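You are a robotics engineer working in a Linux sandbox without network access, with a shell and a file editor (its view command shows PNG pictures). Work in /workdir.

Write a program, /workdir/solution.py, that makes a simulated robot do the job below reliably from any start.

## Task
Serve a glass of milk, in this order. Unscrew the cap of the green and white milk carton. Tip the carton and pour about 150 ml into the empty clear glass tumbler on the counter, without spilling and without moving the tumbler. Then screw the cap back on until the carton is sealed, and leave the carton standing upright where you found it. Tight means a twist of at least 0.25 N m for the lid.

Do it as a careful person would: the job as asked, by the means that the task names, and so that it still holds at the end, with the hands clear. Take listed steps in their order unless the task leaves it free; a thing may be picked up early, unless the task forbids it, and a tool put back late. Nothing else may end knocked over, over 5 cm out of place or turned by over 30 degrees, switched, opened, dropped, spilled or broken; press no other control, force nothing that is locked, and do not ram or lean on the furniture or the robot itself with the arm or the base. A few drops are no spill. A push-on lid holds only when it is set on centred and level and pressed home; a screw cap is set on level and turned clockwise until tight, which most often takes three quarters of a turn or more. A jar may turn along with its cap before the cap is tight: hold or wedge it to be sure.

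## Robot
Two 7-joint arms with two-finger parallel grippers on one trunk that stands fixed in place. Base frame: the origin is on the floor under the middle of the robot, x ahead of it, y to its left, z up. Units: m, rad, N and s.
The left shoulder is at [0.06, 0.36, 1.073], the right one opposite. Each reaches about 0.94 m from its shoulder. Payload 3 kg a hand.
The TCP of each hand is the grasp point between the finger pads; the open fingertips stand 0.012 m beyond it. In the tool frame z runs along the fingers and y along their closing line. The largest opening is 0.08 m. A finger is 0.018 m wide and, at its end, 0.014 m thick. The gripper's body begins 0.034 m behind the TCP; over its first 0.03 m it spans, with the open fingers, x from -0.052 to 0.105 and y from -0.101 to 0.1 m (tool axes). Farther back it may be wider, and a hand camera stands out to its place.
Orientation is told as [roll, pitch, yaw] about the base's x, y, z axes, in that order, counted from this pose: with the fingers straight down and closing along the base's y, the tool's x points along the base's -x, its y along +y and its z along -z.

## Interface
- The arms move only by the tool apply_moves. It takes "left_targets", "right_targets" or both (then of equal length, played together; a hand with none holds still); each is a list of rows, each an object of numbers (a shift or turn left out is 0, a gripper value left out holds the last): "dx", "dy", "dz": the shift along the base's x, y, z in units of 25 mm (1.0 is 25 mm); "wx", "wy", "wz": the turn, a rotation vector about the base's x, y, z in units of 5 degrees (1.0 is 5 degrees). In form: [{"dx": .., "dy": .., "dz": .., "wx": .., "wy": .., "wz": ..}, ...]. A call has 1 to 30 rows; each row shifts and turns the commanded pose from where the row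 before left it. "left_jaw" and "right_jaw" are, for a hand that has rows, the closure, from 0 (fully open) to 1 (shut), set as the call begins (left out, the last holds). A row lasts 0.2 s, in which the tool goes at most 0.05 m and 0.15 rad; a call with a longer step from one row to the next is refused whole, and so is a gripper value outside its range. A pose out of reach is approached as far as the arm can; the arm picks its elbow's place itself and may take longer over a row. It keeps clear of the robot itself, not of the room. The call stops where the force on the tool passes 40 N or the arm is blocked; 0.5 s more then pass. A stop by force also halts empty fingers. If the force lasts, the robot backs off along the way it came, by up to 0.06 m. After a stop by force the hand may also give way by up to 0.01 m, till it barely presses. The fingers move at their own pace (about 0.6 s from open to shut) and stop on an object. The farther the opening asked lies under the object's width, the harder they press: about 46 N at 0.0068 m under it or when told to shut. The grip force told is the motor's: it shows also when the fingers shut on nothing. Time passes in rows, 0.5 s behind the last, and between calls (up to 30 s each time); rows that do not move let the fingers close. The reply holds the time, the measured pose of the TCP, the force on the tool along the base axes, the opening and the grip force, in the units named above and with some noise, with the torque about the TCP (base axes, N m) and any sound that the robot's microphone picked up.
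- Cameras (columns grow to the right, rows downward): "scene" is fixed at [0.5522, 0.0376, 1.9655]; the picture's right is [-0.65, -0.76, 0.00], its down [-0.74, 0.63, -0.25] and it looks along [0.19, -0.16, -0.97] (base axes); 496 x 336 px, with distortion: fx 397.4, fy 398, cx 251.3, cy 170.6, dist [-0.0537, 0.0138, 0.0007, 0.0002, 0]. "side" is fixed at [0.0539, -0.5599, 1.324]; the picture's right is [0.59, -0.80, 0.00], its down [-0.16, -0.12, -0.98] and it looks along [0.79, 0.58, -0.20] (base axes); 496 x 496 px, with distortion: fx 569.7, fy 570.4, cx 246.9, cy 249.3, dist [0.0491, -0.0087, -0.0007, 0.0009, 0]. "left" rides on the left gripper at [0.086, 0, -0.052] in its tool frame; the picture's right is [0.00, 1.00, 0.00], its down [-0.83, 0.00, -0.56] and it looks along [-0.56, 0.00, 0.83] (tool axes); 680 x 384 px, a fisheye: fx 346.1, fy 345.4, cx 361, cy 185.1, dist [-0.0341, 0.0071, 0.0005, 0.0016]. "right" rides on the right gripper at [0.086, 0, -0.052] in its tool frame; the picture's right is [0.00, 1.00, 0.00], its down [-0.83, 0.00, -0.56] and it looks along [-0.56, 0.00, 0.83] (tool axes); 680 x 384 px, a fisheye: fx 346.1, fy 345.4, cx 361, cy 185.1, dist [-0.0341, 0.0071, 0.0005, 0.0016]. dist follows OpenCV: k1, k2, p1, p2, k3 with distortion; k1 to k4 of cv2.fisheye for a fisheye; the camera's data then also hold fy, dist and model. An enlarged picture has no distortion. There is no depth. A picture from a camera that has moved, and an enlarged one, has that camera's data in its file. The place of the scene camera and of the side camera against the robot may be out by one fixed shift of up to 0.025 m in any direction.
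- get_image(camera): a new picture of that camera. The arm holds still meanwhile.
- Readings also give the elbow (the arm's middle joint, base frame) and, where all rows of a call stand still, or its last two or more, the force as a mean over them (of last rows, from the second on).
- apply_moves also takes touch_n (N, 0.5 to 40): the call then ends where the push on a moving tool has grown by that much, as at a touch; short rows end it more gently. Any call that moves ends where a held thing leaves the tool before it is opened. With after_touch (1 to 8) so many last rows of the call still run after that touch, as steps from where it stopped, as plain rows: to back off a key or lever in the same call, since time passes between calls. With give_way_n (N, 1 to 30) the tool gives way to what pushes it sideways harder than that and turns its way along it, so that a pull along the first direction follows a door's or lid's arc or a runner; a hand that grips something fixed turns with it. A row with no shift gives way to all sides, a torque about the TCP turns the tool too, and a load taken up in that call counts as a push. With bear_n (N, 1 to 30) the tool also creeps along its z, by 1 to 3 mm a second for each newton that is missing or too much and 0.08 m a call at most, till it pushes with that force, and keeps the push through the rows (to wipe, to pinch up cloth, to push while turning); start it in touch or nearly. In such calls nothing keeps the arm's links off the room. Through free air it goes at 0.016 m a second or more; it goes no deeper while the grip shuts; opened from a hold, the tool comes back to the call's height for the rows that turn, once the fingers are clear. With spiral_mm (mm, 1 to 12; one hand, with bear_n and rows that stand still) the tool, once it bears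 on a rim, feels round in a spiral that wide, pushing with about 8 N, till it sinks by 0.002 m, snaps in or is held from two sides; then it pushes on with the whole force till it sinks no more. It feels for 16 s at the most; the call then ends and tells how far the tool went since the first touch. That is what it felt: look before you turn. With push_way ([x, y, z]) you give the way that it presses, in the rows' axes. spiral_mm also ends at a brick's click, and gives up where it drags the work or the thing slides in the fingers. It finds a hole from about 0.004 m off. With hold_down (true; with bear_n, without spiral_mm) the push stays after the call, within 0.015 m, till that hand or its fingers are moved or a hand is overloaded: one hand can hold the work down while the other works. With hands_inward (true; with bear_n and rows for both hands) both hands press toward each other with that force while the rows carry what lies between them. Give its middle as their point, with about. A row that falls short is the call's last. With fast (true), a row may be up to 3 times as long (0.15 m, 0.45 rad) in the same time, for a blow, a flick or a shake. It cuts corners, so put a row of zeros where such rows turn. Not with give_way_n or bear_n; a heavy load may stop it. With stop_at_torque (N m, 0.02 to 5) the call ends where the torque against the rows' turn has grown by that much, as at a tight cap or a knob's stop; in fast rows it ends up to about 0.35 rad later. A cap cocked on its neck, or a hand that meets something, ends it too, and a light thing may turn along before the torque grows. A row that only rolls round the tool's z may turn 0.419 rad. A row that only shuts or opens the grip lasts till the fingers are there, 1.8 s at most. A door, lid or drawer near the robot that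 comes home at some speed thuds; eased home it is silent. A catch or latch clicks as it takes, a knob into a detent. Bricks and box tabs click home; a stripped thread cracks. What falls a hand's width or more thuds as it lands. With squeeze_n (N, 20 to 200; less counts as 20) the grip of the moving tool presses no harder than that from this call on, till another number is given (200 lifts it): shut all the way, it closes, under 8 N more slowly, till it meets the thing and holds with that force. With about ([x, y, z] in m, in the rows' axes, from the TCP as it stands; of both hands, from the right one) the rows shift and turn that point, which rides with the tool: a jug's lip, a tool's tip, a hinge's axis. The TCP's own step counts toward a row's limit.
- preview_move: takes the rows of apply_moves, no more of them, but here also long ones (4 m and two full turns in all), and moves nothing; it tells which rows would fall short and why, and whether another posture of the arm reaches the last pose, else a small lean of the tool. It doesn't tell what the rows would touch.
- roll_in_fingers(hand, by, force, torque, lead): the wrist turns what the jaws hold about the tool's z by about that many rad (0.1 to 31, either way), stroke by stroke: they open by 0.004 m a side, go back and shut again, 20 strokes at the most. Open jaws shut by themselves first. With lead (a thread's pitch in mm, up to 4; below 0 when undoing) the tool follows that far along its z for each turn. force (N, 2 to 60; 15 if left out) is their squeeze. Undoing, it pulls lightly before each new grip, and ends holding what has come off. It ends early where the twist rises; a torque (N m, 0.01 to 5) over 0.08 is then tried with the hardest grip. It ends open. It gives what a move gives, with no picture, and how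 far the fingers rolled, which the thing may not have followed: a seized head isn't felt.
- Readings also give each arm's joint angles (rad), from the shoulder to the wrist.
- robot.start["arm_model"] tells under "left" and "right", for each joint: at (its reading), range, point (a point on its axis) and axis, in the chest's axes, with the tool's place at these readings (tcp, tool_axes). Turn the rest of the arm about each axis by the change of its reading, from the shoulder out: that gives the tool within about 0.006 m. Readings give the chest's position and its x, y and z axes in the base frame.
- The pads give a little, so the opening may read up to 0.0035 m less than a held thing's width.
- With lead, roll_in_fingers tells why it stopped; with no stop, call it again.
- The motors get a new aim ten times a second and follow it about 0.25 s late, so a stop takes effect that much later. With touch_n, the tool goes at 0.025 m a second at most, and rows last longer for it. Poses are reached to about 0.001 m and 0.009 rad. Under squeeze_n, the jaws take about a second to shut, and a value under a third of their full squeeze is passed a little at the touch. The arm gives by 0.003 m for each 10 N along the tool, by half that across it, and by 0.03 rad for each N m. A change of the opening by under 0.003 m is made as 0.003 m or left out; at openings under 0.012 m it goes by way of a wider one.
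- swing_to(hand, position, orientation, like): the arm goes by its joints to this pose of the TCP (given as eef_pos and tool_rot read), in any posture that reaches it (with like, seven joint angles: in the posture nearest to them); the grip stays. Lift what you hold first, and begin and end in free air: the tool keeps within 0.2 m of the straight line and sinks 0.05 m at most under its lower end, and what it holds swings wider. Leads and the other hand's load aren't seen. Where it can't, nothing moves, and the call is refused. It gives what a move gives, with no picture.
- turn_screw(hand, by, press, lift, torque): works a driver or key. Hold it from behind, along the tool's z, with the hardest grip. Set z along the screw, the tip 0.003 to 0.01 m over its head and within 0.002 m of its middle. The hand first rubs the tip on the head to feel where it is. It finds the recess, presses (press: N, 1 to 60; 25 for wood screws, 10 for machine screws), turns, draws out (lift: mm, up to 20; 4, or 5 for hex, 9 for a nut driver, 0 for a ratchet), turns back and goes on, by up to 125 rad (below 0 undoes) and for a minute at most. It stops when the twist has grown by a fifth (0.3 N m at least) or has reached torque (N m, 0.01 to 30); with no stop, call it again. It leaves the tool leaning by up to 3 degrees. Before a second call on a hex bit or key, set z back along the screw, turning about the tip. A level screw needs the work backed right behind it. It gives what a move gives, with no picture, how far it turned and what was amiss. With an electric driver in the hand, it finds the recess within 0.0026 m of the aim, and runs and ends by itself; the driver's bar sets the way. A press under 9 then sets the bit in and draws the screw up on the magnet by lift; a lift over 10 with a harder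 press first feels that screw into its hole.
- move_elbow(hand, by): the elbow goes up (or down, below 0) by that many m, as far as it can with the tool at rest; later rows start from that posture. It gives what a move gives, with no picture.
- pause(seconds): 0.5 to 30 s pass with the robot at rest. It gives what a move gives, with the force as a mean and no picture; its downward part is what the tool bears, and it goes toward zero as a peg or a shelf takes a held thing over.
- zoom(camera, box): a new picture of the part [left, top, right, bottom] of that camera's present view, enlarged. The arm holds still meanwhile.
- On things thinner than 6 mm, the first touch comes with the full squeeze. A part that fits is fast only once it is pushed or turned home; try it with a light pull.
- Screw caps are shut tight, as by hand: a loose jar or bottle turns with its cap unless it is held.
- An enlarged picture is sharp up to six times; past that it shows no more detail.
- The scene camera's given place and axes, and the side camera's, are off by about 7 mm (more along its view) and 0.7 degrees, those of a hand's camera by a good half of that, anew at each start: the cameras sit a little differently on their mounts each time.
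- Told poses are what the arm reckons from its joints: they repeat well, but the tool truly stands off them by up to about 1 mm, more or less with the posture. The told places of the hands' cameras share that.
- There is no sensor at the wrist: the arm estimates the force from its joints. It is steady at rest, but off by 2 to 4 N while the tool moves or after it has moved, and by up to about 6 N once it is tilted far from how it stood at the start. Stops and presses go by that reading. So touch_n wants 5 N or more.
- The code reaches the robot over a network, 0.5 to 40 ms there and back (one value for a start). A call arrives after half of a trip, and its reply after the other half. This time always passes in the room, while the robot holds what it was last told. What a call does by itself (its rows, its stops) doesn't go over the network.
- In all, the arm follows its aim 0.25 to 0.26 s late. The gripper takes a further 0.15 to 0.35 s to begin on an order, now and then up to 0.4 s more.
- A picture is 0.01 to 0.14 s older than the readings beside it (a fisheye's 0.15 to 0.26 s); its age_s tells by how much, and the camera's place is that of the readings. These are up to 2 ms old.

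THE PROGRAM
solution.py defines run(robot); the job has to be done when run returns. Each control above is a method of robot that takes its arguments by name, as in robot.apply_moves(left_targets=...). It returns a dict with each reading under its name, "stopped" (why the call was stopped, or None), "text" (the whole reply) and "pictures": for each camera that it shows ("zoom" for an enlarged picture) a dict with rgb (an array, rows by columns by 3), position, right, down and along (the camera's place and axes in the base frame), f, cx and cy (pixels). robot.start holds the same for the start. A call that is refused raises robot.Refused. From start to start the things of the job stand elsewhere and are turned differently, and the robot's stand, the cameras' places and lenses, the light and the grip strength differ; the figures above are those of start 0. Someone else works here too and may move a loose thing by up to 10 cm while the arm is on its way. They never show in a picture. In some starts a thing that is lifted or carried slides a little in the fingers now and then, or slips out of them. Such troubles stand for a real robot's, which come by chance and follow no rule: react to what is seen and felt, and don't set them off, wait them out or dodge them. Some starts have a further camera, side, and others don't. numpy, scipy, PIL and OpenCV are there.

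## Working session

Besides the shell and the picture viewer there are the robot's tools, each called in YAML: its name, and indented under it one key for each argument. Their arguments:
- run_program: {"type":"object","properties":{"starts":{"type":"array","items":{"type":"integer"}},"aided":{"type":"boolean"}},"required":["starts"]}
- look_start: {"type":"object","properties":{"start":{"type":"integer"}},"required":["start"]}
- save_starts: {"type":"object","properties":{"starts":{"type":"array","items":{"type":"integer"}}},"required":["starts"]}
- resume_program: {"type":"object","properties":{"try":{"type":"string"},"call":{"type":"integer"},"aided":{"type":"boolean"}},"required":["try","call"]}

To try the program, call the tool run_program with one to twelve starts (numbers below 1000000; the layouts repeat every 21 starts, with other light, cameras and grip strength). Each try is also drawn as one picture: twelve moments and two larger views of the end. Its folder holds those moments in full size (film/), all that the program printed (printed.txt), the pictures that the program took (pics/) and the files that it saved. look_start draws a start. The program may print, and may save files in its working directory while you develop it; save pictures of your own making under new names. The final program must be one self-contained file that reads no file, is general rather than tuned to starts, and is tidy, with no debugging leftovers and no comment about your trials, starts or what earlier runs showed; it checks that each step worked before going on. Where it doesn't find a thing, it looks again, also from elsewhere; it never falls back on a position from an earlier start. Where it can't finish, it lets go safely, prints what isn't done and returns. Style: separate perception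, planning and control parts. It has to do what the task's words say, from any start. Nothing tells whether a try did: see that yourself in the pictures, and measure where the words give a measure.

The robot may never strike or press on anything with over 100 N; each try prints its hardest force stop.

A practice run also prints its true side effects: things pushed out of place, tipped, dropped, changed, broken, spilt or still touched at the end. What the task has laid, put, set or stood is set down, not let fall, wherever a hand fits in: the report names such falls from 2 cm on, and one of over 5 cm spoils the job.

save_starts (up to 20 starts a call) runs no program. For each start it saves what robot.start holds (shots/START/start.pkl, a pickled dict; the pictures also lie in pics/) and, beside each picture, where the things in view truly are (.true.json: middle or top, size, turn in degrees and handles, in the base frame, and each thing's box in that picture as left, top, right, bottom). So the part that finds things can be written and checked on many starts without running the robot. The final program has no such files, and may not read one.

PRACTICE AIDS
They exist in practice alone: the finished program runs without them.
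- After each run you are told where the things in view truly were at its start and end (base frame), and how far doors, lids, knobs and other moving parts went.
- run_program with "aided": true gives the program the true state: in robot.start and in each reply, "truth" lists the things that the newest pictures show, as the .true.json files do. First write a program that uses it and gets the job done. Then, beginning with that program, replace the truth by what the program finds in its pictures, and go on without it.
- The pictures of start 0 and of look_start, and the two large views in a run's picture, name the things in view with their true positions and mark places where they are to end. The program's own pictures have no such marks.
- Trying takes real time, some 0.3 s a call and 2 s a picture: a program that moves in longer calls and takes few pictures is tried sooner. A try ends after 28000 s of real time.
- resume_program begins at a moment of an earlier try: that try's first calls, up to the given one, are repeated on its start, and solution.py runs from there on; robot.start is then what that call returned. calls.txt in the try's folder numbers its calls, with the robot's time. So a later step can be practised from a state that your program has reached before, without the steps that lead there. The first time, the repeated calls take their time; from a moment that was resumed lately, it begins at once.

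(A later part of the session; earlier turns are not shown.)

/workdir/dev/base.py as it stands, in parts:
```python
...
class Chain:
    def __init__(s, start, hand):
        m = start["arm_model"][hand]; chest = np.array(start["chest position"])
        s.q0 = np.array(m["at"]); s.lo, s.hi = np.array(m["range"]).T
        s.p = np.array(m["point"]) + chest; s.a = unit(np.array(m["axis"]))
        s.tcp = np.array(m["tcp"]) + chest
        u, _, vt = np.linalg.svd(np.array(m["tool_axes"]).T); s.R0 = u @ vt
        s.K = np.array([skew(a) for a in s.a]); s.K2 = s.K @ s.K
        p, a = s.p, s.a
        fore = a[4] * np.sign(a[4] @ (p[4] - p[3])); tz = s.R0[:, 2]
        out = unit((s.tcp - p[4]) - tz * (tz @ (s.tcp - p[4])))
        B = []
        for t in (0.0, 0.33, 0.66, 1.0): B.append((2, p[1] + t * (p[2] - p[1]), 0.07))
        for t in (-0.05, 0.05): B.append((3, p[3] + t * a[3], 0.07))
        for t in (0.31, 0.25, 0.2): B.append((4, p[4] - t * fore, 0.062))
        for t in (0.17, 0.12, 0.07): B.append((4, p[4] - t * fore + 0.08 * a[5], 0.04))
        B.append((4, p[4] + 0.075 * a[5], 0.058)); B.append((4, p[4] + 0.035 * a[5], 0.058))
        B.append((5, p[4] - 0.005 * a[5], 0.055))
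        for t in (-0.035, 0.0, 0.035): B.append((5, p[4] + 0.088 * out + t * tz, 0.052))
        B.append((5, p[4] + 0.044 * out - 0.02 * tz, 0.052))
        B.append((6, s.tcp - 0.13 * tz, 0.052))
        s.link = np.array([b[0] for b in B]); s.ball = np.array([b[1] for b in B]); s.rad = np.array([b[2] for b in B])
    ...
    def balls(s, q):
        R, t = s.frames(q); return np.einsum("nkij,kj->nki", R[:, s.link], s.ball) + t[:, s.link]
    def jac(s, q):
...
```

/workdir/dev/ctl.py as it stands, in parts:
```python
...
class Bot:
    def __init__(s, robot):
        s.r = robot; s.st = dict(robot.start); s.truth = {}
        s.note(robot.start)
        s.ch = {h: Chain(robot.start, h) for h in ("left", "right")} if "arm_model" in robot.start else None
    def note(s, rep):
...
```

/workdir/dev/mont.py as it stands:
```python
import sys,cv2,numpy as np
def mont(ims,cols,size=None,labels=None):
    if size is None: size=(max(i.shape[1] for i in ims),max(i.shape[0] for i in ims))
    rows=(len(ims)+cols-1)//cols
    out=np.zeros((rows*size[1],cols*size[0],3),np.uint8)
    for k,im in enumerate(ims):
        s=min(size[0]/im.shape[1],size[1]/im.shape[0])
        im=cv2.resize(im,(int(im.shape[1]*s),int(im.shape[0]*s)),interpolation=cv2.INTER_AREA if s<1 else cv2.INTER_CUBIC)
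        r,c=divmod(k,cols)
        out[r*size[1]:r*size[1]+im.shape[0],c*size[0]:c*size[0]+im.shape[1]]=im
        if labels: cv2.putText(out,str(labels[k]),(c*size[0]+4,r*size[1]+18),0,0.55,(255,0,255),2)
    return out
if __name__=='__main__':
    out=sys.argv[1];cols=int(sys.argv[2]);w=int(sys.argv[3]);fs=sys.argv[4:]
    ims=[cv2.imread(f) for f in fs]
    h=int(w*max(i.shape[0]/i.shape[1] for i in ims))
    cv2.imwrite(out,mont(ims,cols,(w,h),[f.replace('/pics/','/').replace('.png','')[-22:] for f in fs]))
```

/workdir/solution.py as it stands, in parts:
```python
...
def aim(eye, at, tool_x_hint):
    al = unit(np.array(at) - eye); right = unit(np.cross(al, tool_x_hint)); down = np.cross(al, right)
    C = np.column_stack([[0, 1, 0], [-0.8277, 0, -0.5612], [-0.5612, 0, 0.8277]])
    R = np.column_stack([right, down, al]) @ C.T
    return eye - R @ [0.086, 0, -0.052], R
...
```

View /workdir/v/a.png

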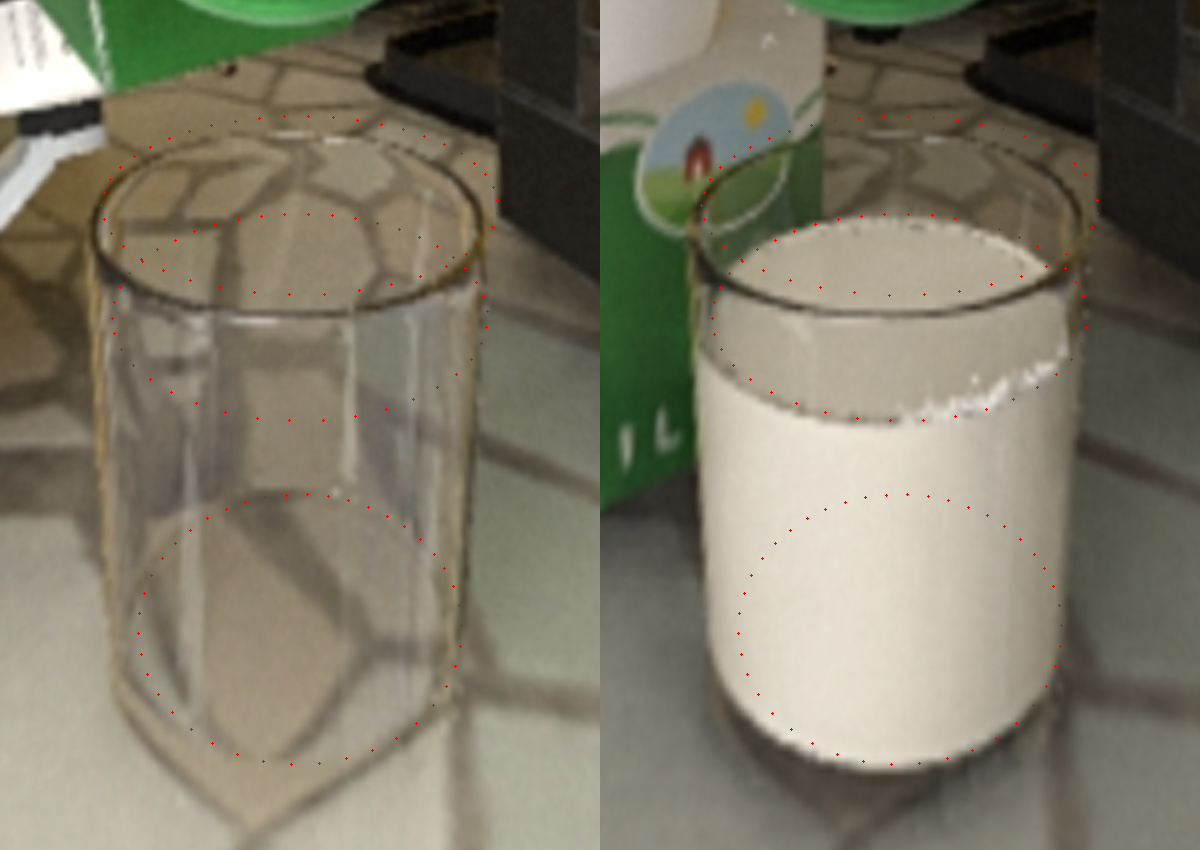

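```bash
mkdir -p /workdir/src; cd /workdir/src; cat > a_head.py <<'E'
"""Serve a glass of milk with two arms.

One hand (the holder) takes the carton by its sides and keeps it to the end.  The other
(the helper) unscrews the cap, keeps it, watches the level in the glass through its
camera while the holder pours, and screws the cap on again.

A pose is [x, y, z, yaw, pitch, spin]: from fingers straight down, the tool is pitched
forward, then turned about the vertical, and spun about its own z.
"""
import itertools
import warnings
from dataclasses import dataclass

import cv2
import numpy as np
from scipy import ndimage, optimize
from scipy.spatial.transform import Rotation

# The things of the job (m, ml, N m).
COUNTER_Z = 0.900
FREE_DEPTH = 0.165          # strip along the counter's front that no handle or knob reaches
APPLIANCE_DEPTH = 0.215     # from the counter's front to the appliances on it
APPLIANCE_TOP = 1.20
CARTON_SIDE = 0.068
SHOULDER_HEIGHT = 0.219
NECK_HEIGHT = 0.233
NECK_RADIUS = 0.011
CAP_TOP = 0.236
CAP_RADIUS = 0.0135
THREAD_PITCH_MM = 3.0
GLASS_HEIGHT = 0.092
GLASS_RADIUS = 0.040
WANTED_ML = 150.0
SEALED_TORQUE = 0.25

# The robot.
HANDS = ("left", "right")
SIDE = {"left": 1.0, "right": -1.0}
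EYE_IN_TOOL = np.array([0.086, 0.0, -0.052])
EYE_LEAN = np.radians(34.1)
FINGERS_DOWN = np.diag([-1.0, 1.0, -1.0])
UP = np.array([0.0, 0.0, 1.0])


class Trouble(Exception):
    """A step that could not be done."""


# ----------------------------------------------------------------------------- geometry

def unit(v):
    return v / np.linalg.norm(v, axis=-1, keepdims=True)


def heading(angle):
    angle = np.asarray(angle, float)
    return np.stack([np.cos(angle), np.sin(angle), np.zeros_like(angle)], -1)


def wrapped(angle, period=2 * np.pi):
    return (angle + period / 2) % period - period / 2


def turn(vector):
    return Rotation.from_rotvec(vector).as_matrix()


def turn_between(start, end):
    return Rotation.from_matrix(end @ np.swapaxes(start, -1, -2)).as_rotvec()


def nearest_rotation(matrix):
    u, _, vt = np.linalg.svd(matrix)
    return u @ vt


def pose_axes(pose):
    pose = np.asarray(pose, float)
    angles = pose[..., 3:].reshape(-1, 3) * [1, -1, -1]
    return (Rotation.from_euler("ZYZ", angles).as_matrix() @ FINGERS_DOWN).reshape(pose.shape[:-1] + (3, 3))


def in_base(pose, points):
    """Base-frame places of tool-frame points, for any number of poses."""
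    pose = np.asarray(pose, float)
    return pose[..., None, :3] + np.atleast_2d(points) @ np.swapaxes(pose_axes(pose), -1, -2)


def shifted(pose, by):
    return np.asarray(pose, float) + np.concatenate([by, np.zeros(3)])


def circle(centre, radius, count=48):
    return np.asarray(centre, float) + radius * heading(np.arange(count) * 2 * np.pi / count)


def between(waypoints, steps):
    """Poses along the legs of a path (or of a batch of paths), without its first pose."""
    waypoints = np.asarray(waypoints, float)
    share = np.arange(1, steps + 1)[:, None] / steps
    legs = waypoints[..., :-1, None, :] + share * np.diff(waypoints, axis=-2)[..., None, :]
    return legs.reshape(waypoints.shape[:-2] + (-1, 6))


E
cat > c_plan.py <<'E'
# ----------------------------------------------------------------------------- planning

GRIP_HEIGHT = 0.140
GRIP_SHORT = 0.005          # the TCP stays this far short of the carton's axis
CARRY_LIFT = 0.020
STAND_OFF = 0.130
FULL_TILT = np.radians(105)

HAND_BALLS = np.array(
    [(x, y, z, 0.020) for x in (-0.012, 0.012) for y in (-0.085, -0.045, 0, 0.045, 0.085) for z in (-0.056, -0.09)]
    + [(0.086, 0, -0.054, 0.022), (0.06, 0, -0.085, 0.014), (-0.035, 0, -0.07, 0.025)]
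    + [(0, s * y, z, r) for s in (-1, 1) for y, z, r in ((0.06, -0.13, 0.03), (0.047, 0, 0.012), (0.055, -0.025, 0.014))])
CARTON_POINTS = np.array(
    [(h - GRIP_HEIGHT, a * CARTON_SIDE / 2, GRIP_SHORT + b * CARTON_SIDE / 2)
     for h in np.linspace(0, SHOULDER_HEIGHT + 0.003, 9) for a in (-1, 0, 1) for b in (-1, 0, 1) if a or b])
NECK_IN_TOOL = np.array([NECK_HEIGHT - GRIP_HEIGHT, 0.0, GRIP_SHORT])


def angle_about(axis, u, v):
    u, v = (w - np.multiply.outer(w @ axis, axis) for w in (u, v))
    return np.arctan2(np.cross(u, v) @ axis, np.sum(u * v, -1))


def two_turns(outer, inner, start, end, branch):
    """Angles about two axes at right angles that take start to end; nan where there are none."""
    a, b = end @ outer, start @ inner
    rest = np.sum(start * start, -1) - a ** 2 - b ** 2
    middle = (np.multiply.outer(a, outer) + np.multiply.outer(b, inner)
              + np.multiply.outer(branch * np.sqrt(np.where(rest > 0, rest, np.nan)), np.cross(outer, inner)))
    return angle_about(outer, middle, end), angle_about(inner, start, middle)


class ArmModel:
    """Kinematics of one arm, for batches of postures, with balls that wrap its links."""

    def __init__(self, model, chest):
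        self.home = np.array(model["at"])
        self.low, self.high = np.array(model["range"]).T
        self.point = np.array(model["point"]) + chest
        self.axis = unit(np.array(model["axis"]))
        self.tcp = np.array(model["tcp"]) + chest
        self.axes = nearest_rotation(np.array(model["tool_axes"]).T)
        self.cross = np.cross(np.eye(3), self.axis[:, None, :])
        self.ball_link, self.ball_centre, self.ball_radius = map(np.array, zip(*self._link_balls()))

    def _link_balls(self):
        shoulder, upper, elbow, wrist = self.point[1:5]
        fore = self.axis[4] * np.sign(self.axis[4] @ (wrist - elbow))
        hinge, tool = self.axis[5], self.axes[:, 2]
        offset = self.tcp - wrist - tool * (tool @ (self.tcp - wrist))
        return ([(2, shoulder + t * (upper - shoulder), 0.07) for t in (0.5, 1.0)]
                + [(3, elbow + t * self.axis[3], 0.07) for t in (-0.05, 0.05)]
                + [(4, wrist - t * fore, 0.062) for t in (0.31, 0.25, 0.2)]
                + [(4, wrist - t * fore + 0.08 * hinge, 0.04) for t in (0.17, 0.12, 0.07)]
                + [(4, wrist + t * hinge, 0.058) for t in (0.035, 0.075)]
                + [(5, wrist, 0.058), (5, wrist + offset / 2 - 0.02 * tool, 0.052)]
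                + [(5, wrist + offset + t * tool, 0.052) for t in (-0.035, 0.0, 0.035)]
                + [(6, self.tcp - 0.13 * tool, 0.052)])

    def _turns(self, joint, angle):
        k = self.cross[joint]
        return np.eye(3) + np.sin(angle)[:, None, None] * k + (1 - np.cos(angle))[:, None, None] * (k @ k)

    def _frames(self, q):
        turned, moved, frames = np.eye(3), 0.0, []
        for joint, point in enumerate(self.point):
            own = self._turns(joint, q[:, joint] - self.home[joint])
            moved = moved + (turned @ (point - own @ point)[..., None])[..., 0]
            turned = turned @ own
            frames.append((turned, moved))
        return (np.stack(part, 1) for part in zip(*frames))

    def balls(self, q):
        turned, moved = self._frames(q.reshape(-1, 7))
        centres = np.einsum("nkij,kj->nki", turned[:, self.ball_link], self.ball_centre) + moved[:, self.ball_link]
        return centres.reshape(q.shape[:-1] + (-1, 3))

    def freedom(self, q):
        """How far (rad) a posture is from the joint limits and from the stretched elbow."""
        return np.minimum(np.minimum(q - self.low, self.high - q).min(-1), q[..., 3] - 0.5)

    def postures(self, pose, count=60):
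        """Postures that reach a pose, in closed form for a sweep of the last joint."""
        last = np.tile(np.linspace(self.low[6], self.high[6], count), 4) - self.home[6]
        wrist_branch, shoulder_branch = np.repeat([[1, 1, -1, -1], [1, -1, 1, -1]], count, axis=1)
        shoulder, elbow, wrist, axis = self.point[0], self.point[3], self.point[4], self.axis
        back = lambda m: m.transpose(0, 2, 1)
        whole = pose_axes(pose) @ self.axes.T
        six = whole @ back(self._turns(6, last))
        wrist_now = pose[:3] + whole @ (self.point[6] - self.tcp) + six @ (wrist - self.point[6])
        u, v = wrist - elbow, shoulder - elbow
        cosine = (u @ u + v @ v - np.sum((wrist_now - shoulder) ** 2, 1)) / (2 * np.sqrt((u @ u) * (v @ v)))
        bend = angle_about(axis[3], u, v)
        t4 = bend - np.sign(bend) * np.arccos(np.where(np.abs(cosine) < 1, cosine, np.nan))
        t5, t6 = two_turns(axis[4], axis[5], np.einsum("nji,nj->ni", six, shoulder - wrist_now),
                           back(self._turns(3, t4)) @ v - u, wrist_branch)
        three = six @ back(self._turns(3, t4) @ self._turns(4, t5) @ self._turns(5, t6))
        t1, t2 = two_turns(axis[0], axis[1], axis[2], three @ axis[2], shoulder_branch)
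        t3 = angle_about(axis[2], axis[3], back(self._turns(0, t1) @ self._turns(1, t2)) @ three @ axis[3])
        q = (np.column_stack([t1, t2, t3, t4, t5, t6, last]) + self.home - self.low) % (2 * np.pi) + self.low
        return q[np.all(q <= self.high, 1) & (np.abs(q[:, 0]) < 1.8)]

    def follow(self, q, poses):
        """Postures along paths with the least joint motion, as the arm itself takes them, and their freedom."""
        q = np.broadcast_to(q, (len(poses), 7)).copy()
        axes, path, freedom = pose_axes(poses), [], []
        for k in range(poses.shape[1]):
            for _ in range(4):
                turned, moved = self._frames(q)
                tcp = turned[:, 6] @ self.tcp + moved[:, 6]
                miss = np.hstack([poses[:, k, :3] - tcp, 0.3 * turn_between(turned[:, 6] @ self.axes, axes[:, k])])
                axis = np.einsum("nkij,kj->nki", turned, self.axis)
                lever = tcp[:, None] - np.einsum("nkij,kj->nki", turned, self.point) - moved
                jac = np.concatenate([np.cross(axis, lever), 0.3 * axis], 2)
                step = (jac @ np.linalg.solve(jac.transpose(0, 2, 1) @ jac + 1e-4 * np.eye(6), miss[..., None]))[..., 0]
                q = q + np.clip(step, -0.4, 0.4)
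            path.append(q)
            freedom.append(np.where(np.linalg.norm(miss, axis=1) < 0.002, self.freedom(q), -1.0))
        return np.stack(path, 1), np.min(freedom, 0)


@dataclass
class Scene:
    edge: float             # x of the counter's front
    carton: np.ndarray      # middle of its foot
    carton_yaw: float
    glass: np.ndarray       # middle of its foot


def corner_gap(a, b):
    return np.hypot(np.maximum(a, 0), np.maximum(b, 0)) + np.minimum(np.maximum(a, b), 0)


def room_gaps(scene, points, radius, carton_stands=False):
    """Least gap of each path to the room, and to the edge of the counter's free strip."""
    x, z = points[..., 0], points[..., 2]
    gaps = [corner_gap(scene.edge - x, z - COUNTER_Z),
            corner_gap(scene.edge + APPLIANCE_DEPTH - x, z - APPLIANCE_TOP) + 0.008]
    standing = [(scene.glass, GLASS_RADIUS, GLASS_HEIGHT)] + carton_stands * [(scene.carton, 0.05, CAP_TOP)]
    for foot, width, height in standing:
        gaps.append(corner_gap(np.hypot(x - foot[0], points[..., 1] - foot[1]) - width, z - foot[2] - height))
    least = lambda gap: (gap - radius).reshape(len(points), -1).min(1)
    return least(np.min(gaps, 0)), least(corner_gap(scene.edge + FREE_DEPTH - x, z - APPLIANCE_TOP))


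def body_balls(arm, q, poses):
    centres = np.concatenate([arm.balls(q), in_base(poses, HAND_BALLS[:, :3])], -2)
    return centres, np.concatenate([arm.ball_radius, HAND_BALLS[:, 3]])


def gap_between(centres, radius, other_centres, other_radius):
    """Least gap of each path's balls to one fixed set of balls."""
    a, b = centres.reshape(len(centres), -1, 3), other_centres.reshape(-1, 3)
    apart = np.sqrt(np.maximum(np.sum(a * a, -1)[..., None] + np.sum(b * b, -1) - 2 * a @ b.T, 0))
    return (np.min(apart - np.resize(other_radius, len(b)), -1) - np.resize(radius, a.shape[1])).min(1)


def path_cost(freedom, gap, strip_gap, wanted_gap=0.025):
    """Zero for a roomy path; 10 or more for one that cannot be taken."""
    return (3 * (np.maximum(0.5 - freedom, 0) / 0.5) ** 2 + 2 * (np.maximum(wanted_gap - gap, 0) / wanted_gap) ** 2
            + 20 * np.maximum(0.02 - strip_gap, 0) + 10 * (freedom < 0.05) + 10 * (gap < 0.004))


def rate_path(arm, scene, q, poses, loaded=False, wanted_gap=0.025):
    path, freedom = arm.follow(q, poses)
    gap, strip = room_gaps(scene, *body_balls(arm, path, poses))
    if loaded:
        gap, strip = np.minimum((gap, strip), room_gaps(scene, in_base(poses, CARTON_POINTS), 0.0))
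    return path, path_cost(freedom, gap, strip, wanted_gap)


def travel(waypoints):
    legs = np.diff(waypoints, axis=-2)
    return (np.linalg.norm(legs[..., :3], axis=-1) + 0.15 * np.abs(legs[..., 3:]).sum(-1)).sum(-1)


def level_pose(position, yaw, tilt=0.0):
    """Fingers level and along yaw, the camera above them; tilt rolls the hand to its right."""
    return np.array([*position, yaw, np.pi / 2, np.pi + tilt])


def grasp_pose(carton, yaw):
    return level_pose(carton + GRIP_HEIGHT * UP - GRIP_SHORT * heading(yaw), yaw)


def eye_pose(target, yaw, elevation, distance):
    """The pose whose camera looks at target from that distance and elevation, facing along yaw."""
    pose = np.array([0, 0, 0, yaw, np.pi / 2 - elevation - EYE_LEAN, 0])
    eye = target + distance * (np.sin(elevation) * UP - np.cos(elevation) * heading(yaw))
    return shifted(pose, eye - pose_axes(pose) @ EYE_IN_TOOL)


def rest_pose(hand):
    return np.array([0.42, 0.42 * SIDE[hand], 1.32, -0.3 * SIDE[hand], 0, 0])


def pour_pose(hand, glass, yaw, tilt, neck=NECK_IN_TOOL):
    """The holder's pose at one tilt: the lip over the glass, as low as hand and carton allow."""
    side, cos, sin = SIDE[hand], np.cos(tilt), np.sin(tilt)
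    pose = level_pose(np.zeros(3), yaw, side * tilt)
    short = 0.013 + 0.075 * max(0.0, 1 - tilt / np.radians(55))
    lip = pose_axes(pose) @ (neck + [0, side * NECK_RADIUS, 0])
    flank = CARTON_SIDE / 2 - NECK_RADIUS
    height = max(NECK_HEIGHT * cos + flank * sin + 0.02,
                 (neck[0] + 0.032) * cos + (0.104 - NECK_RADIUS) * sin + 0.014,
                 GLASS_HEIGHT + 0.014 + (flank + (GLASS_RADIUS - 0.013) * max(cos, 0)) / max(sin, 0.8))
    return shifted(pose, glass + height * UP - short * heading(yaw - side * np.pi / 2) - lip)


@dataclass
class Pouring:
    yaw: float
    approach: np.ndarray    # holder: from the work pose to the side of the glass
    watch: np.ndarray       # helper: from its rest pose to the pose that it watches from
    cost: float


@dataclass
class Plan:
    holder: str
    helper: str
    ready_posture: np.ndarray
    reach: np.ndarray       # holder: ready, stand-off, grasp
    carry: np.ndarray       # holder: lifted, two corners, work pose
    cap_yaw: float
    cost: float


class Planner:
    """Picks the hands and their paths by playing candidates through the arm models."""

    def __init__(self, start):
        chest = np.array(start["chest position"])
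        self.arms = {hand: ArmModel(start["arm_model"][hand], chest) for hand in HANDS}
        self.rest = {hand: arm.follow(arm.home, between([[*arm.tcp, 0, 0, 0], rest_pose(hand)], 8)[None])[0][0, -1]
                     for hand, arm in self.arms.items()}

    def plan(self, scene, faces=None):
        best = None
        for holder, helper in (HANDS, HANDS[::-1]):
            for yaw in faces or wrapped(scene.carton_yaw, np.pi / 2) + np.pi / 2 * np.array([0, -1, 1]):
                if abs(yaw) > np.radians(80):
                    continue
                for cost, ready, reach, carry, q in self._holds(holder, scene, yaw):
                    if best is not None and cost >= best.cost:
                        break
                    cap_yaw, cap_cost = self._capping(helper, scene, carry[-1], q)
                    if cost + cap_cost < (best.cost if best else 10):
                        cost += cap_cost + self.pouring(holder, scene, carry[-1], q).cost
                        if cost < (best.cost if best else 10):
                            best = Plan(holder, helper, ready, reach, carry, cap_yaw, cost)
        return best

    def _holds(self, hand, scene, yaw):
        """The few best ways to take the carton along yaw and bring it to where the helper reaches."""
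        arm, grasp = self.arms[hand], grasp_pose(scene.carton, yaw)
        q = arm.postures(grasp)
        q = q[arm.freedom(q) > 0.05]
        if not len(q):
            return []
        q = q[np.argsort(-arm.freedom(q))][:24:3]
        stand_off = shifted(grasp, -STAND_OFF * heading(yaw))
        ready = shifted(stand_off, 0.16 * UP - 0.03 * heading(yaw))
        ready[0] = min(ready[0], scene.edge - 0.06)
        reach = np.array([ready, stand_off, grasp])
        poses = np.vstack([grasp, between(reach[::-1], 4)])
        backward, cost = rate_path(arm, scene, q, np.broadcast_to(poses, (len(q),) + poses.shape))
        keep = [k for k in np.argsort(cost)[:3] if cost[k] < 10]
        carries = self._carries(hand, scene, grasp)
        if not keep or not len(carries):
            return []
        which, route = np.repeat(keep, len(carries)), np.tile(carries, (len(keep), 1, 1))
        path, carry_cost = rate_path(arm, scene, q[which], between(route, 3), True, CARRY_LIFT)
        total = cost[which] + carry_cost + 0.5 * travel(route) + 4 * (route[:, 0, 2] - grasp[2] - CARRY_LIFT)
        holds, seen = [], set()
        for k in np.argsort(total):
            work = (round(route[k, -1, 1], 2), which[k])
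            if total[k] < 10 and work not in seen and len(holds) < 5:
                seen.add(work)
                holds.append((total[k], backward[which[k], -1], reach, route[k], path[k, -1]))
        return holds

    def _carries(self, hand, scene, grasp):
        routes = []
        for y, swing, (lift, dodge) in itertools.product(
                (-0.06, 0.02, 0.10), (-0.5, 0.0, 0.5),
                ((CARRY_LIFT, 0.0), (CARRY_LIFT, -0.05), (CARRY_LIFT, 0.05), (GLASS_HEIGHT + CARRY_LIFT, 0.0))):
            lifted = shifted(grasp, lift * UP)
            work = level_pose([0.58, -SIDE[hand] * y, grasp[2] + CARRY_LIFT], grasp[3] + swing)
            front = np.array([work[0], lifted[1] + dodge, *lifted[2:3], *(lifted[3:] + work[3:]) / 2])
            routes.append([lifted, shifted(lifted, [-0.02, dodge, 0]), front, work])
        return np.array(routes)

    def _capping(self, helper, scene, work, holder_q):
        arm, holder = self.arms[helper], self.arms[HANDS[helper == "left"]]
        neck = in_base(work, NECK_IN_TOOL)[0]
        line = neck - arm.point[0]
        yaws = np.arctan2(line[1], line[0]) - SIDE[helper] * np.array([0.0, 0.4, 0.8])
        routes = np.array([[rest_pose(helper), [*(neck + 0.08 * UP), yaw, 0, 0], [*neck, yaw, 0, 0]] for yaw in yaws])
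        poses = between(routes, 4)
        path, freedom = arm.follow(self.rest[helper], poses)
        apart = gap_between(*body_balls(arm, path, poses), holder.balls(holder_q), holder.ball_radius)
        cost = path_cost(freedom, apart, 1.0, 0.04)
        return yaws[cost.argmin()], cost.min()

    def pouring(self, hand, scene, work, q):
        """The best way to pour from the work pose, and the helper's way to watch it."""
        arm = self.arms[hand]
        yaws = np.radians(np.arange(-60, 61, 10))
        routes = []
        for yaw in yaws:
            tilting = [pour_pose(hand, scene.glass, yaw, tilt) for tilt in np.linspace(0, FULL_TILT, 8)]
            routes.append([work, [work[0], *tilting[0][1:]], *tilting])
        routes = np.array(routes)
        poses = np.concatenate([between(routes[:, :3], 4), routes[:, 3:]], 1)
        path, cost = rate_path(arm, scene, q, poses, True, 0.012)
        cost = cost + 0.5 * travel(routes[:, :3])
        best = Pouring(0.0, routes[0, :3], routes[0, :3], np.inf)
        for k in np.argsort(cost)[:3]:
            if cost[k] < min(best.cost, 10):
                watch, watch_cost = self._watching(HANDS[hand == "left"], scene, arm, path[k], poses[k])
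                if cost[k] + watch_cost < best.cost:
                    best = Pouring(yaws[k], routes[k, :3], watch, cost[k] + watch_cost)
        return best

    def _watching(self, helper, scene, holder, holder_path, holder_poses):
        arm, target = self.arms[helper], scene.glass + 0.07 * UP
        views = np.array([eye_pose(target, -SIDE[helper] * np.radians(yaw), np.radians(elevation), distance)
                          for yaw in (35, 50, 65, 80, 95, 110) for elevation in (25, 33) for distance in (0.25, 0.31)])
        routes = np.array([[rest_pose(helper), shifted(view, 0.12 * UP - 0.05 * heading(view[3])), view] for view in views])
        poses = between(routes, 4)
        path, cost = rate_path(arm, scene, self.rest[helper], poses, wanted_gap=0.04)
        centres, radius = body_balls(holder, holder_path, holder_poses)
        load = in_base(holder_poses, CARTON_POINTS[-8:])
        watching = body_balls(arm, path[:, -1], views)
        apart = np.minimum(gap_between(*watching, centres, radius), gap_between(*watching, load, 0.012))
        eyes = in_base(views, EYE_IN_TOOL)[:, 0]
        marks = circle(scene.glass + 0.05 * UP, 0.025, 6)
        sight = eyes[:, None, None] + np.linspace(0.1, 0.9, 12)[:, None, None] * (marks - eyes[:, None])[:, None]
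        hidden = np.maximum(0.01 - gap_between(sight, 0.0, centres[-4:], radius), 0)
        cost = (cost + path_cost(1.0, apart - 0.015, 1.0, 0.03) + 150 * hidden
                + 3 * (np.linalg.norm(eyes - target, axis=1) - 0.25))
        return routes[cost.argmin()], cost.min()


E
cd ../dev; cat > lib.py <<'E'
import glob,pickle,json,time,sys,os
for f in sorted(glob.glob('/workdir/src/[a-d]_*.py')): exec(compile(open(f).read(),f,'exec'))
from mont import mont
np.set_printoptions(precision=3,suppress=True,linewidth=200)
def load(s):
    d = pickle.load(open(f"/workdir/shots/{s}/start.pkl", "rb")); th = {}
    for f in glob.glob(f"/workdir/shots/{s}/pics/*.true.json"):
        for t in json.load(open(f))["things"]: th[t["name"]] = t
    return d, th
EDGE={0:.75,1:.70,2:.70,3:.75,4:.65,5:.70,6:.75,7:.75,8:.65,9:.70,10:.70,11:.70,12:.70,13:.65,14:.75,15:.65,16:.65,17:.65,18:.70,19:.70,20:.70}
def true_scene(s):
    d,th=load(s); c=th['milk carton']; g=th['tumbler']
    return d,Scene(EDGE[s%21],np.array([*c['centre'][:2],.9]),np.radians(c['yaw']),np.array([*g['centre'][:2],.9]))
E
cat > t5.py <<'E'
from lib import *
for s in range(21):
    d,sc=true_scene(s); P=Planner(d); t=time.time(); p=P.plan(sc); t=time.time()-t
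    if p is None: print(s,'NONE',sc); continue
    arm=P.arms[p.holder]; q,f=arm.follow(p.ready_posture,between(np.vstack([p.reach,p.carry]),5)[None]); po=P.pouring(p.holder,sc,p.carry[-1],q[0,-1])
    print(s,p.holder,'%.1fs cost %.2f az %.0f free %.2f lift %.2f work'%(t,p.cost,np.degrees(p.reach[0,3]),f[0],p.carry[0,2]-1.04),p.carry[-1,:2],'%.0f pour %.0f cost %.2f watch %.0f %.0f q5 %.1f'%(np.degrees(p.carry[-1,3]),np.degrees(po.yaw),po.cost,*np.degrees(po.watch[-1,3:5]),q[0,-1,4]))
E
python3 t5.py
```

```text
0 left 1.0s cost 4.57 az -10 free 0.08 lift 0.02 work [ 0.58 -0.02] -10 pour 0 cost 0.79 watch 65 31 q5 -2.3
1 right 0.5s cost 0.67 az -15 free 0.52 lift 0.02 work [ 0.58 -0.06] -15 pour -30 cost 0.49 watch -80 31 q5 -2.1
2 left 0.6s cost 0.35 az 15 free 0.92 lift 0.02 work [ 0.58 -0.02] 15 pour 10 cost 0.27 watch 65 31 q5 -1.9
3 left 0.5s cost 0.53 az 51 free 0.51 lift 0.02 work [ 0.58 -0.02] 51 pour 20 cost 0.34 watch 65 31 q5 -0.9
4 NONE Scene(edge=0.65, carton=array([ 0.823, -0.092,  0.9  ]), carton_yaw=np.float64(1.413716694115407), glass=array([ 0.691, -0.015,  0.9  ]))
5 right 0.5s cost 0.74 az -17 free 0.71 lift 0.02 work [ 0.58 -0.06] -17 pour -30 cost 0.58 watch -80 31 q5 -2.0
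6 left 0.4s cost 4.87 az 9 free 0.55 lift 0.02 work [ 0.58 -0.02] 9 pour 10 cost 2.13 watch 50 31 q5 -2.0
7 right 0.7s cost 1.37 az -21 free 0.46 lift 0.02 work [ 0.58 -0.06] -21 pour -40 cost 1.16 watch -80 31 q5 -2.0
8 left 1.1s cost 0.58 az 40 free 0.61 lift 0.02 work [ 0.58 -0.1 ] 40 pour 30 cost 0.21 watch 80 31 q5 -2.1
9 right 0.7s cost 3.49 az -36 free 0.68 lift 0.02 work [ 0.58 -0.06] -36 pour -40 cost 3.39 watch -65 31 q5 -1.9
10 right 0.8s cost 3.84 az -10 free 0.59 lift 0.02 work [ 0.58 -0.06] -10 pour -40 cost 2.66 watch -80 31 q5 -2.1
11 left 0.5s cost 0.46 az 34 free 0.55 lift 0.02 work [ 0.58 -0.02] 34 pour 20 cost 0.33 watch 65 31 q5 -0.8
12 left 0.6s cost 7.24 az 44 free 0.14 lift 0.02 work [ 0.58 -0.02] 44 pour 40 cost 1.85 watch 65 31 q5 -0.1
13 left 0.6s cost 0.57 az 41 free 0.67 lift 0.02 work [ 0.58 -0.02] 41 pour 30 cost 0.24 watch 80 31 q5 -0.9
14 left 0.3s cost 3.40 az 31 free 0.32 lift 0.02 work [0.58 0.06] 31 pour 30 cost 0.53 watch 65 31 q5 -1.2
15 left 0.6s cost 2.58 az 39 free 0.61 lift 0.02 work [ 0.58 -0.02] 39 pour 40 cost 0.39 watch 65 31 q5 -0.9
16 left 0.8s cost 0.72 az -7 free 0.35 lift 0.02 work [ 0.58 -0.02] -7 pour 0 cost 0.27 watch 65 31 q5 -2.2
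17 left 0.7s cost 2.49 az -8 free 0.46 lift 0.02 work [ 0.58 -0.1 ] -8 pour 0 cost 2.04 watch 50 31 q5 -2.0
18 left 0.7s cost 0.64 az 30 free 0.61 lift 0.02 work [ 0.58 -0.02] 30 pour 20 cost 0.27 watch 65 31 q5 -1.1
19 right 0.7s cost 0.86 az -33 free 0.38 lift 0.02 work [0.58 0.02] -33 pour -40 cost 0.47 watch -80 31 q5 -0.9
20 left 0.8s cost 2.59 az -6 free -1.00 lift 0.02 work [ 0.58 -0.02] -6 pour 0 cost 0.33 watch 65 31 q5 -2.2
```

```bash
cd /workdir/src; cat > b_see.py <<'E'
# ----------------------------------------------------------------------------- perception

class View:
    """One picture with its camera."""

    def __init__(self, picture, mount=np.zeros(6)):
        self.picture = picture
        self.rgb = np.asarray(picture["rgb"], np.float32)
        axes = nearest_rotation(np.column_stack([picture["right"], picture["down"], picture["along"]]))
        self.position = np.asarray(picture["position"], float) + axes @ mount[:3]
        self.axes = axes @ turn(mount[3:])
        self.focal = np.array([picture["f"], picture.get("fy", picture["f"])])
        self.centre = np.array([picture["cx"], picture["cy"]])
        self.dist = np.asarray(picture.get("dist", np.zeros(5)), float)
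        self.fisheye = picture.get("model") == "fisheye"

    def project(self, points):
        x, y, z = np.moveaxis((points - self.position) @ self.axes, -1, 0)
        k = self.dist
        if self.fisheye:
            off = np.hypot(x, y) + 1e-12
            angle = np.arctan2(off, z)
            scale = angle * np.polyval([*k[3::-1], 1], angle ** 2) / off
            flat = x * scale, y * scale
        else:
            x, y = x / np.maximum(z, 1e-6), y / np.maximum(z, 1e-6)
            r2 = np.minimum(x * x + y * y, 2.0)
            scale = np.polyval([k[4], k[1], k[0], 1], r2)
            flat = (x * scale + 2 * k[2] * x * y + k[3] * (r2 + 2 * x * x),
                    y * scale + 2 * k[3] * x * y + k[2] * (r2 + 2 * y * y))
        return np.stack(flat, -1) * self.focal + self.centre

    def sample(self, points, image=None):
        """Colours at a two-dimensional array of points."""
        pixels = self.project(points).astype(np.float32)
        return cv2.remap(self.rgb if image is None else image, pixels, None, cv2.INTER_LINEAR)


E
cat > ../dev/log.py <<'E'


# ---- development only
import pickle, time
np.set_printoptions(precision=4, suppress=True, linewidth=220)
class Spy:
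    def __init__(s, robot): s._r = robot; s.start = robot.start; s.Refused = robot.Refused; s.n = 0; s.rec = []; s.truth = {}; s.tag = ""; s._note("start", {}, robot.start)
    def _note(s, name, kw, rep):
        for t in rep.get("truth") or []: s.truth[t["name"]] = t
        pics = {c: dict(p, rgb=cv2.imencode(".png", np.ascontiguousarray(p["rgb"]))[1]) for c, p in (rep.get("pictures") or {}).items()}
        s.rec.append(dict(n=s.n, name=name, tag=s.tag, kw=kw, rep={k: v for k, v in rep.items() if k != "pictures"}, pics=pics))
    def __getattr__(s, name):
        def call(**kw):
            s.n += 1
            try: rep = getattr(s._r, name)(**kw)
            except s.Refused as e: print(s.n, "REFUSED", name, e); raise
            s._note(name, kw, rep)
            if rep.get("stopped"): print(f"#{s.n} t={rep.get('clock')} {name} STOP: {rep['stopped']}")
            for l in rep["text"].split("\n"):
                if not l.startswith(("left", "right", "chest", "clock", "stopped")) and name not in ("get_image", "zoom"): print(f"#{s.n} {name} text: {l[:200]}")
            return rep
        return call
_run = run
def run(robot):
    spy = Spy(robot)
    try: _run(spy)
    finally:
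        pickle.dump(spy.rec, open("rec.pkl", "wb")); print("#end")
E
cat > ../dev/e3.py <<'E'
class Hands:
    def __init__(self, robot):
        self.robot, self.state = robot, dict(robot.start)
        self.aim = {hand: np.array([*self.state[hand + "_eef_pos"], 0, 0, 0], float) for hand in HANDS}
    def call(self, name, **arguments):
        reply = getattr(self.robot, name)(**arguments)
        self.state.update(reply)
        return reply
    def read(self, hand, what): return np.array(self.state[f"{hand}_{what}"], float)
    def axes(self, hand): return Rotation.from_euler("xyz", self.read(hand, "tool_rot")).as_matrix() @ FINGERS_DOWN
    def go(self, hand, waypoints, speed=0.15, spin=0.5, **options):
        for goal in np.atleast_2d(waypoints):
            start = self.aim[hand]
            here, axes = self.read(hand, "eef_pos"), self.axes(hand)
            lag = turn_between(pose_axes(start), axes)
            seconds = max(np.linalg.norm(goal[:3] - here) / speed, (np.linalg.norm((goal - start)[3:]) + np.linalg.norm(lag)) / spin)
            count = int(np.ceil(seconds / 0.2)) + 2
            pace = np.minimum(np.minimum(np.arange(count) + 1, count - np.arange(count)), 3)
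            share = np.concatenate([[0], np.cumsum(pace) / pace.sum()])[:, None]
            places = here + share * (goal[:3] - here)
            frames = turn((1 - share) * lag) @ pose_axes(start + share * (goal - start))
            steps = np.hstack([np.diff(places, axis=0) / 0.025, np.degrees(turn_between(frames[:-1], frames[1:])) / 5])
            rows = [dict(zip(("dx", "dy", "dz", "wx", "wy", "wz"), map(float, step))) for step in steps]
            self.aim[hand] = np.array(goal, float)
            for k in range(0, count, 30):
                reply = self.call("apply_moves", **{hand + "_targets": rows[k:k + 30]}, **options)
                if reply["stopped"]: return reply["stopped"]
            e = self.read(hand, "eef_pos") - goal[:3]
            if np.linalg.norm(e) > 0.003: print("miss", hand, e, goal, self.read(hand, "joint angles"))
    def jaw(self, hand, closure, **options):
        self.call("apply_moves", **{hand + "_targets": [{}], hand + "_jaw": closure}, **options)
    def swing(self, hand, pose, posture):
        with warnings.catch_warnings():
            warnings.simplefilter("ignore")
            angles = Rotation.from_matrix(pose_axes(pose) @ FINGERS_DOWN).as_euler("xyz")
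        self.call("swing_to", hand=hand, position=pose[:3].tolist(), orientation=angles.tolist(), like=posture.tolist())
        self.aim[hand] = pose.copy()
    def roll(self, hand, **arguments):
        before = self.read(hand, "joint angles")[6]
        reply = self.call("roll_in_fingers", hand=hand, **arguments)
        guess = self.aim[hand][3] + SIDE[hand] * (self.read(hand, "joint angles")[6] - before)
        self.aim[hand] = np.array([*self.read(hand, "eef_pos"), guess + wrapped(self.read(hand, "tool_rot")[2] - guess), 0, 0])
        return reply
    def look(self, camera, tag=""):
        self.robot.tag = tag
        return self.call("get_image", camera=camera)["pictures"][camera]

def survey_poses(hand):
    poses = []
    for x, y, z, yaw, pitch in ((0.47, 0.25, 1.33, -25, 20), (0.60, 0.30, 1.31, -60, 10), (0.56, 0.08, 1.33, 20, 3), (0.50, 0.05, 1.25, 10, 30)):
        pose = np.array([0, 0, 0, SIDE[hand] * np.radians(yaw), np.radians(pitch), 0])
        poses.append(shifted(pose, [x, SIDE[hand] * y, z] - pose_axes(pose) @ EYE_IN_TOOL))
    return poses

def crude_level(view, empty, glass):
    v = np.arctan2(*(view.position - glass)[1::-1]); h = np.arange(0.012, 0.09, 0.001)
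    pts = glass + 0.035 * heading(v + np.linspace(-0.7, 0.7, 15)) + h[:, None, None] * UP
    ring = glass + 0.065 * heading(v + np.linspace(-1.2, 1.2, 40))[None]
    a, b = view.sample(pts).min(2), empty.sample(pts).min(2)
    gain = np.median(empty.sample(ring).mean(2) / view.sample(ring).mean(2))
    prof = np.median(a * gain, 1); base = np.median(b, 1)
    if prof[1] < base[1] + 25: return 0.0
    step = prof[:-3] - prof[3:]
    k = np.argmax(step > max(8, 0.06 * prof[1]))
    return h[k] + 0.002

def run(robot):
    H = Hands(robot); P = Planner(robot.start); T = robot.truth
    def tr(n): return np.array(T[n]["centre"])
    def say(tag, hand):
        print(f"{tag}: t={H.state['clock']} F", H.read(hand, "contact_force"), "w", H.read(hand, "width"), "carton", tr("milk carton"), T["milk carton"]["yaw"], T["milk carton"]["tilt"], "lid", tr("lid") if "lid" in T else None, T.get("lid", {}).get("tilt"), "glass", tr("tumbler")[:2])
    def scene():
        edge = T["microwave power dial"]["centre"][0] - 0.2 if "microwave power dial" in T else 0.7
        return Scene(edge, np.array([*tr("milk carton")[:2], 0.9]), np.radians(T["milk carton"]["yaw"]), np.array([*tr("tumbler")[:2], 0.9]))
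    say("start", "left")
    for hand in HANDS: H.go(hand, rest_pose(hand))
    for hand in HANDS:
        for pose in survey_poses(hand): H.go(hand, pose); H.look(hand, "survey")
        H.go(hand, rest_pose(hand))
    say("surveyed", "left")
    for attempt in range(3):
        sc = scene(); plan = P.plan(sc)
        if plan is None: print("no plan", sc); return
        A, B = plan.holder, plan.helper; print("plan", A, plan.cost, np.degrees(plan.reach[0, 3]), sc.edge)
        H.swing(A, plan.reach[0], plan.ready_posture); H.look(A, "ready"); say("ready", A)
        ok = True
        for pose in (plan.reach[1], 0.5 * plan.reach[1] + 0.5 * plan.reach[2]):
            H.go(A, pose); H.look(A, "standoff"); say("standoff", A)
            if np.linalg.norm(scene().carton - sc.carton) > 0.003: ok = False; print("CARTON MOVED"); break
        if ok: break
        H.go(A, plan.reach[1::-1]); H.swing(A, rest_pose(A), P.rest[A])
    H.go(A, plan.reach[2], speed=0.05); H.jaw(A, 1.0); H.look(A, "held"); say("gripped", A)
    for pose in plan.carry:
        stop = H.go(A, pose, speed=0.08); H.look(A, "held"); say("carry", A)
        if stop: H.look("scene"); say("stopped", A); return
    work = plan.carry[-1]
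    cap = in_base(work, NECK_IN_TOOL)[0]
    for up in (0.08, 0.04):
        H.go(B, [*(cap + up * UP), plan.cap_yaw, 0, 0]); H.look(B, "cap"); say("cap", B)
    cap = tr("lid") + 0.008 * UP
    H.go(B, [*cap, plan.cap_yaw, 0, 0], speed=0.04); H.look(B, "cap")
    for k in range(3):
        rep = H.roll(B, by=-9.0, force=40, lead=-3); print(rep["text"].split("\n")[-3:])
        if "come off" in rep["text"]: break
    off = H.aim[B].copy(); H.look(B, "off"); say("off", B)
    H.go(B, shifted(off, 0.035 * UP), speed=0.04); H.look(B, "neck"); say("lifted", B)
    above = np.array([*(off[:3] + 0.035 * UP), plan.cap_yaw, 0, 0])
    H.go(B, above); H.look(B, "neck")
    H.go(B, shifted(above, 0.04 * UP)); H.go(B, rest_pose(B))
    sc = scene(); sc.edge = sc.edge
    po = P.pouring(A, sc, work, H.read(A, "joint angles")); print("pouring", np.degrees(po.yaw), po.cost)
    H.go(B, po.watch[1]); H.look(B, "glass"); H.go(B, po.watch[2]); H.look(B, "glass"); say("watch", B)
    H.go(A, po.approach[1:], speed=0.08); H.look(B, "glass"); say("beside", A)
    for deg in (18, 36, 50): H.go(A, pour_pose(A, sc.glass, po.yaw, np.radians(deg)), spin=0.3)
    empty = View(H.look(B, "empty")); say("tilted", A)
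    deg, level = 50.0, 0.0
    while deg < 104 and level < 0.046:
        deg += 1.0 if level > 0 or deg > 70 else 2.0
        H.go(A, pour_pose(A, sc.glass, po.yaw, np.radians(deg)))
        level = crude_level(View(H.look(B, f"pour {deg}")), empty, sc.glass)
        if level > 0: print(H.state["clock"], deg, round(level, 4), H.read(A, "contact_force")[2])
    H.go(A, pour_pose(A, sc.glass, po.yaw, np.radians(deg - 12)))
    for d in (50, 36, 18, 0): H.go(A, pour_pose(A, sc.glass, po.yaw, np.radians(d)), spin=0.3)
    print("final", crude_level(View(H.look(B, "poured")), empty, sc.glass)); say("poured", A)
    H.go(A, po.approach[1::-1], speed=0.08); H.look(B, "poured")
    H.go(B, po.watch[1::-1]); H.go(B, shifted(above, 0.04 * UP)); H.go(B, above); H.look(B, "neck"); say("back", B); say("back", A)
    H.go(B, shifted(off, 0.035 * UP)); H.look(B, "neck")
    H.go(B, shifted(off, 0.003 * UP), speed=0.04); H.look(B, "seat"); say("seat", B)
    H.call("apply_moves", **{B + "_targets": [{}] * 6}, bear_n=5); H.aim[B][:3] = H.read(B, "eef_pos"); H.look(B, "seat"); say("borne", B); print(H.aim[B][:3] - off[:3])
    for k in range(3):
        rep = H.roll(B, by=9.0, force=25, lead=3, torque=0.45); print(rep["text"].split("\n")[-3:])
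        H.look(B, "tight"); say("rolled", B)
        if "twist" in rep["text"] or "tight" in rep["text"]: break
    H.go(B, shifted(H.aim[B], 0.04 * UP), speed=0.05); H.jaw(B, 0.0); H.go(B, above); H.look(B, "cap"); say("capped", B)
    H.go(B, shifted(above, 0.04 * UP)); H.go(B, rest_pose(B))
    H.go(A, plan.carry[::-1], speed=0.08); H.look(A, "held"); say("over", A)
    H.go(A, shifted(plan.reach[2], -0.004 * UP), speed=0.02, touch_n=6); say("down", A); print(H.read(A, "eef_pos") - plan.reach[2, :3])
    H.jaw(A, 0.0); H.go(A, plan.reach[1::-1], speed=0.08); H.look(A, "end"); say("end", A)
E
cd /workdir; sed -i 's/for elevation in (25, 33)/for elevation in (21,)/' src/c_plan.py; cat src/[a-c]_*.py dev/e3.py dev/log.py > solution.py
```

```text
(no output)
```

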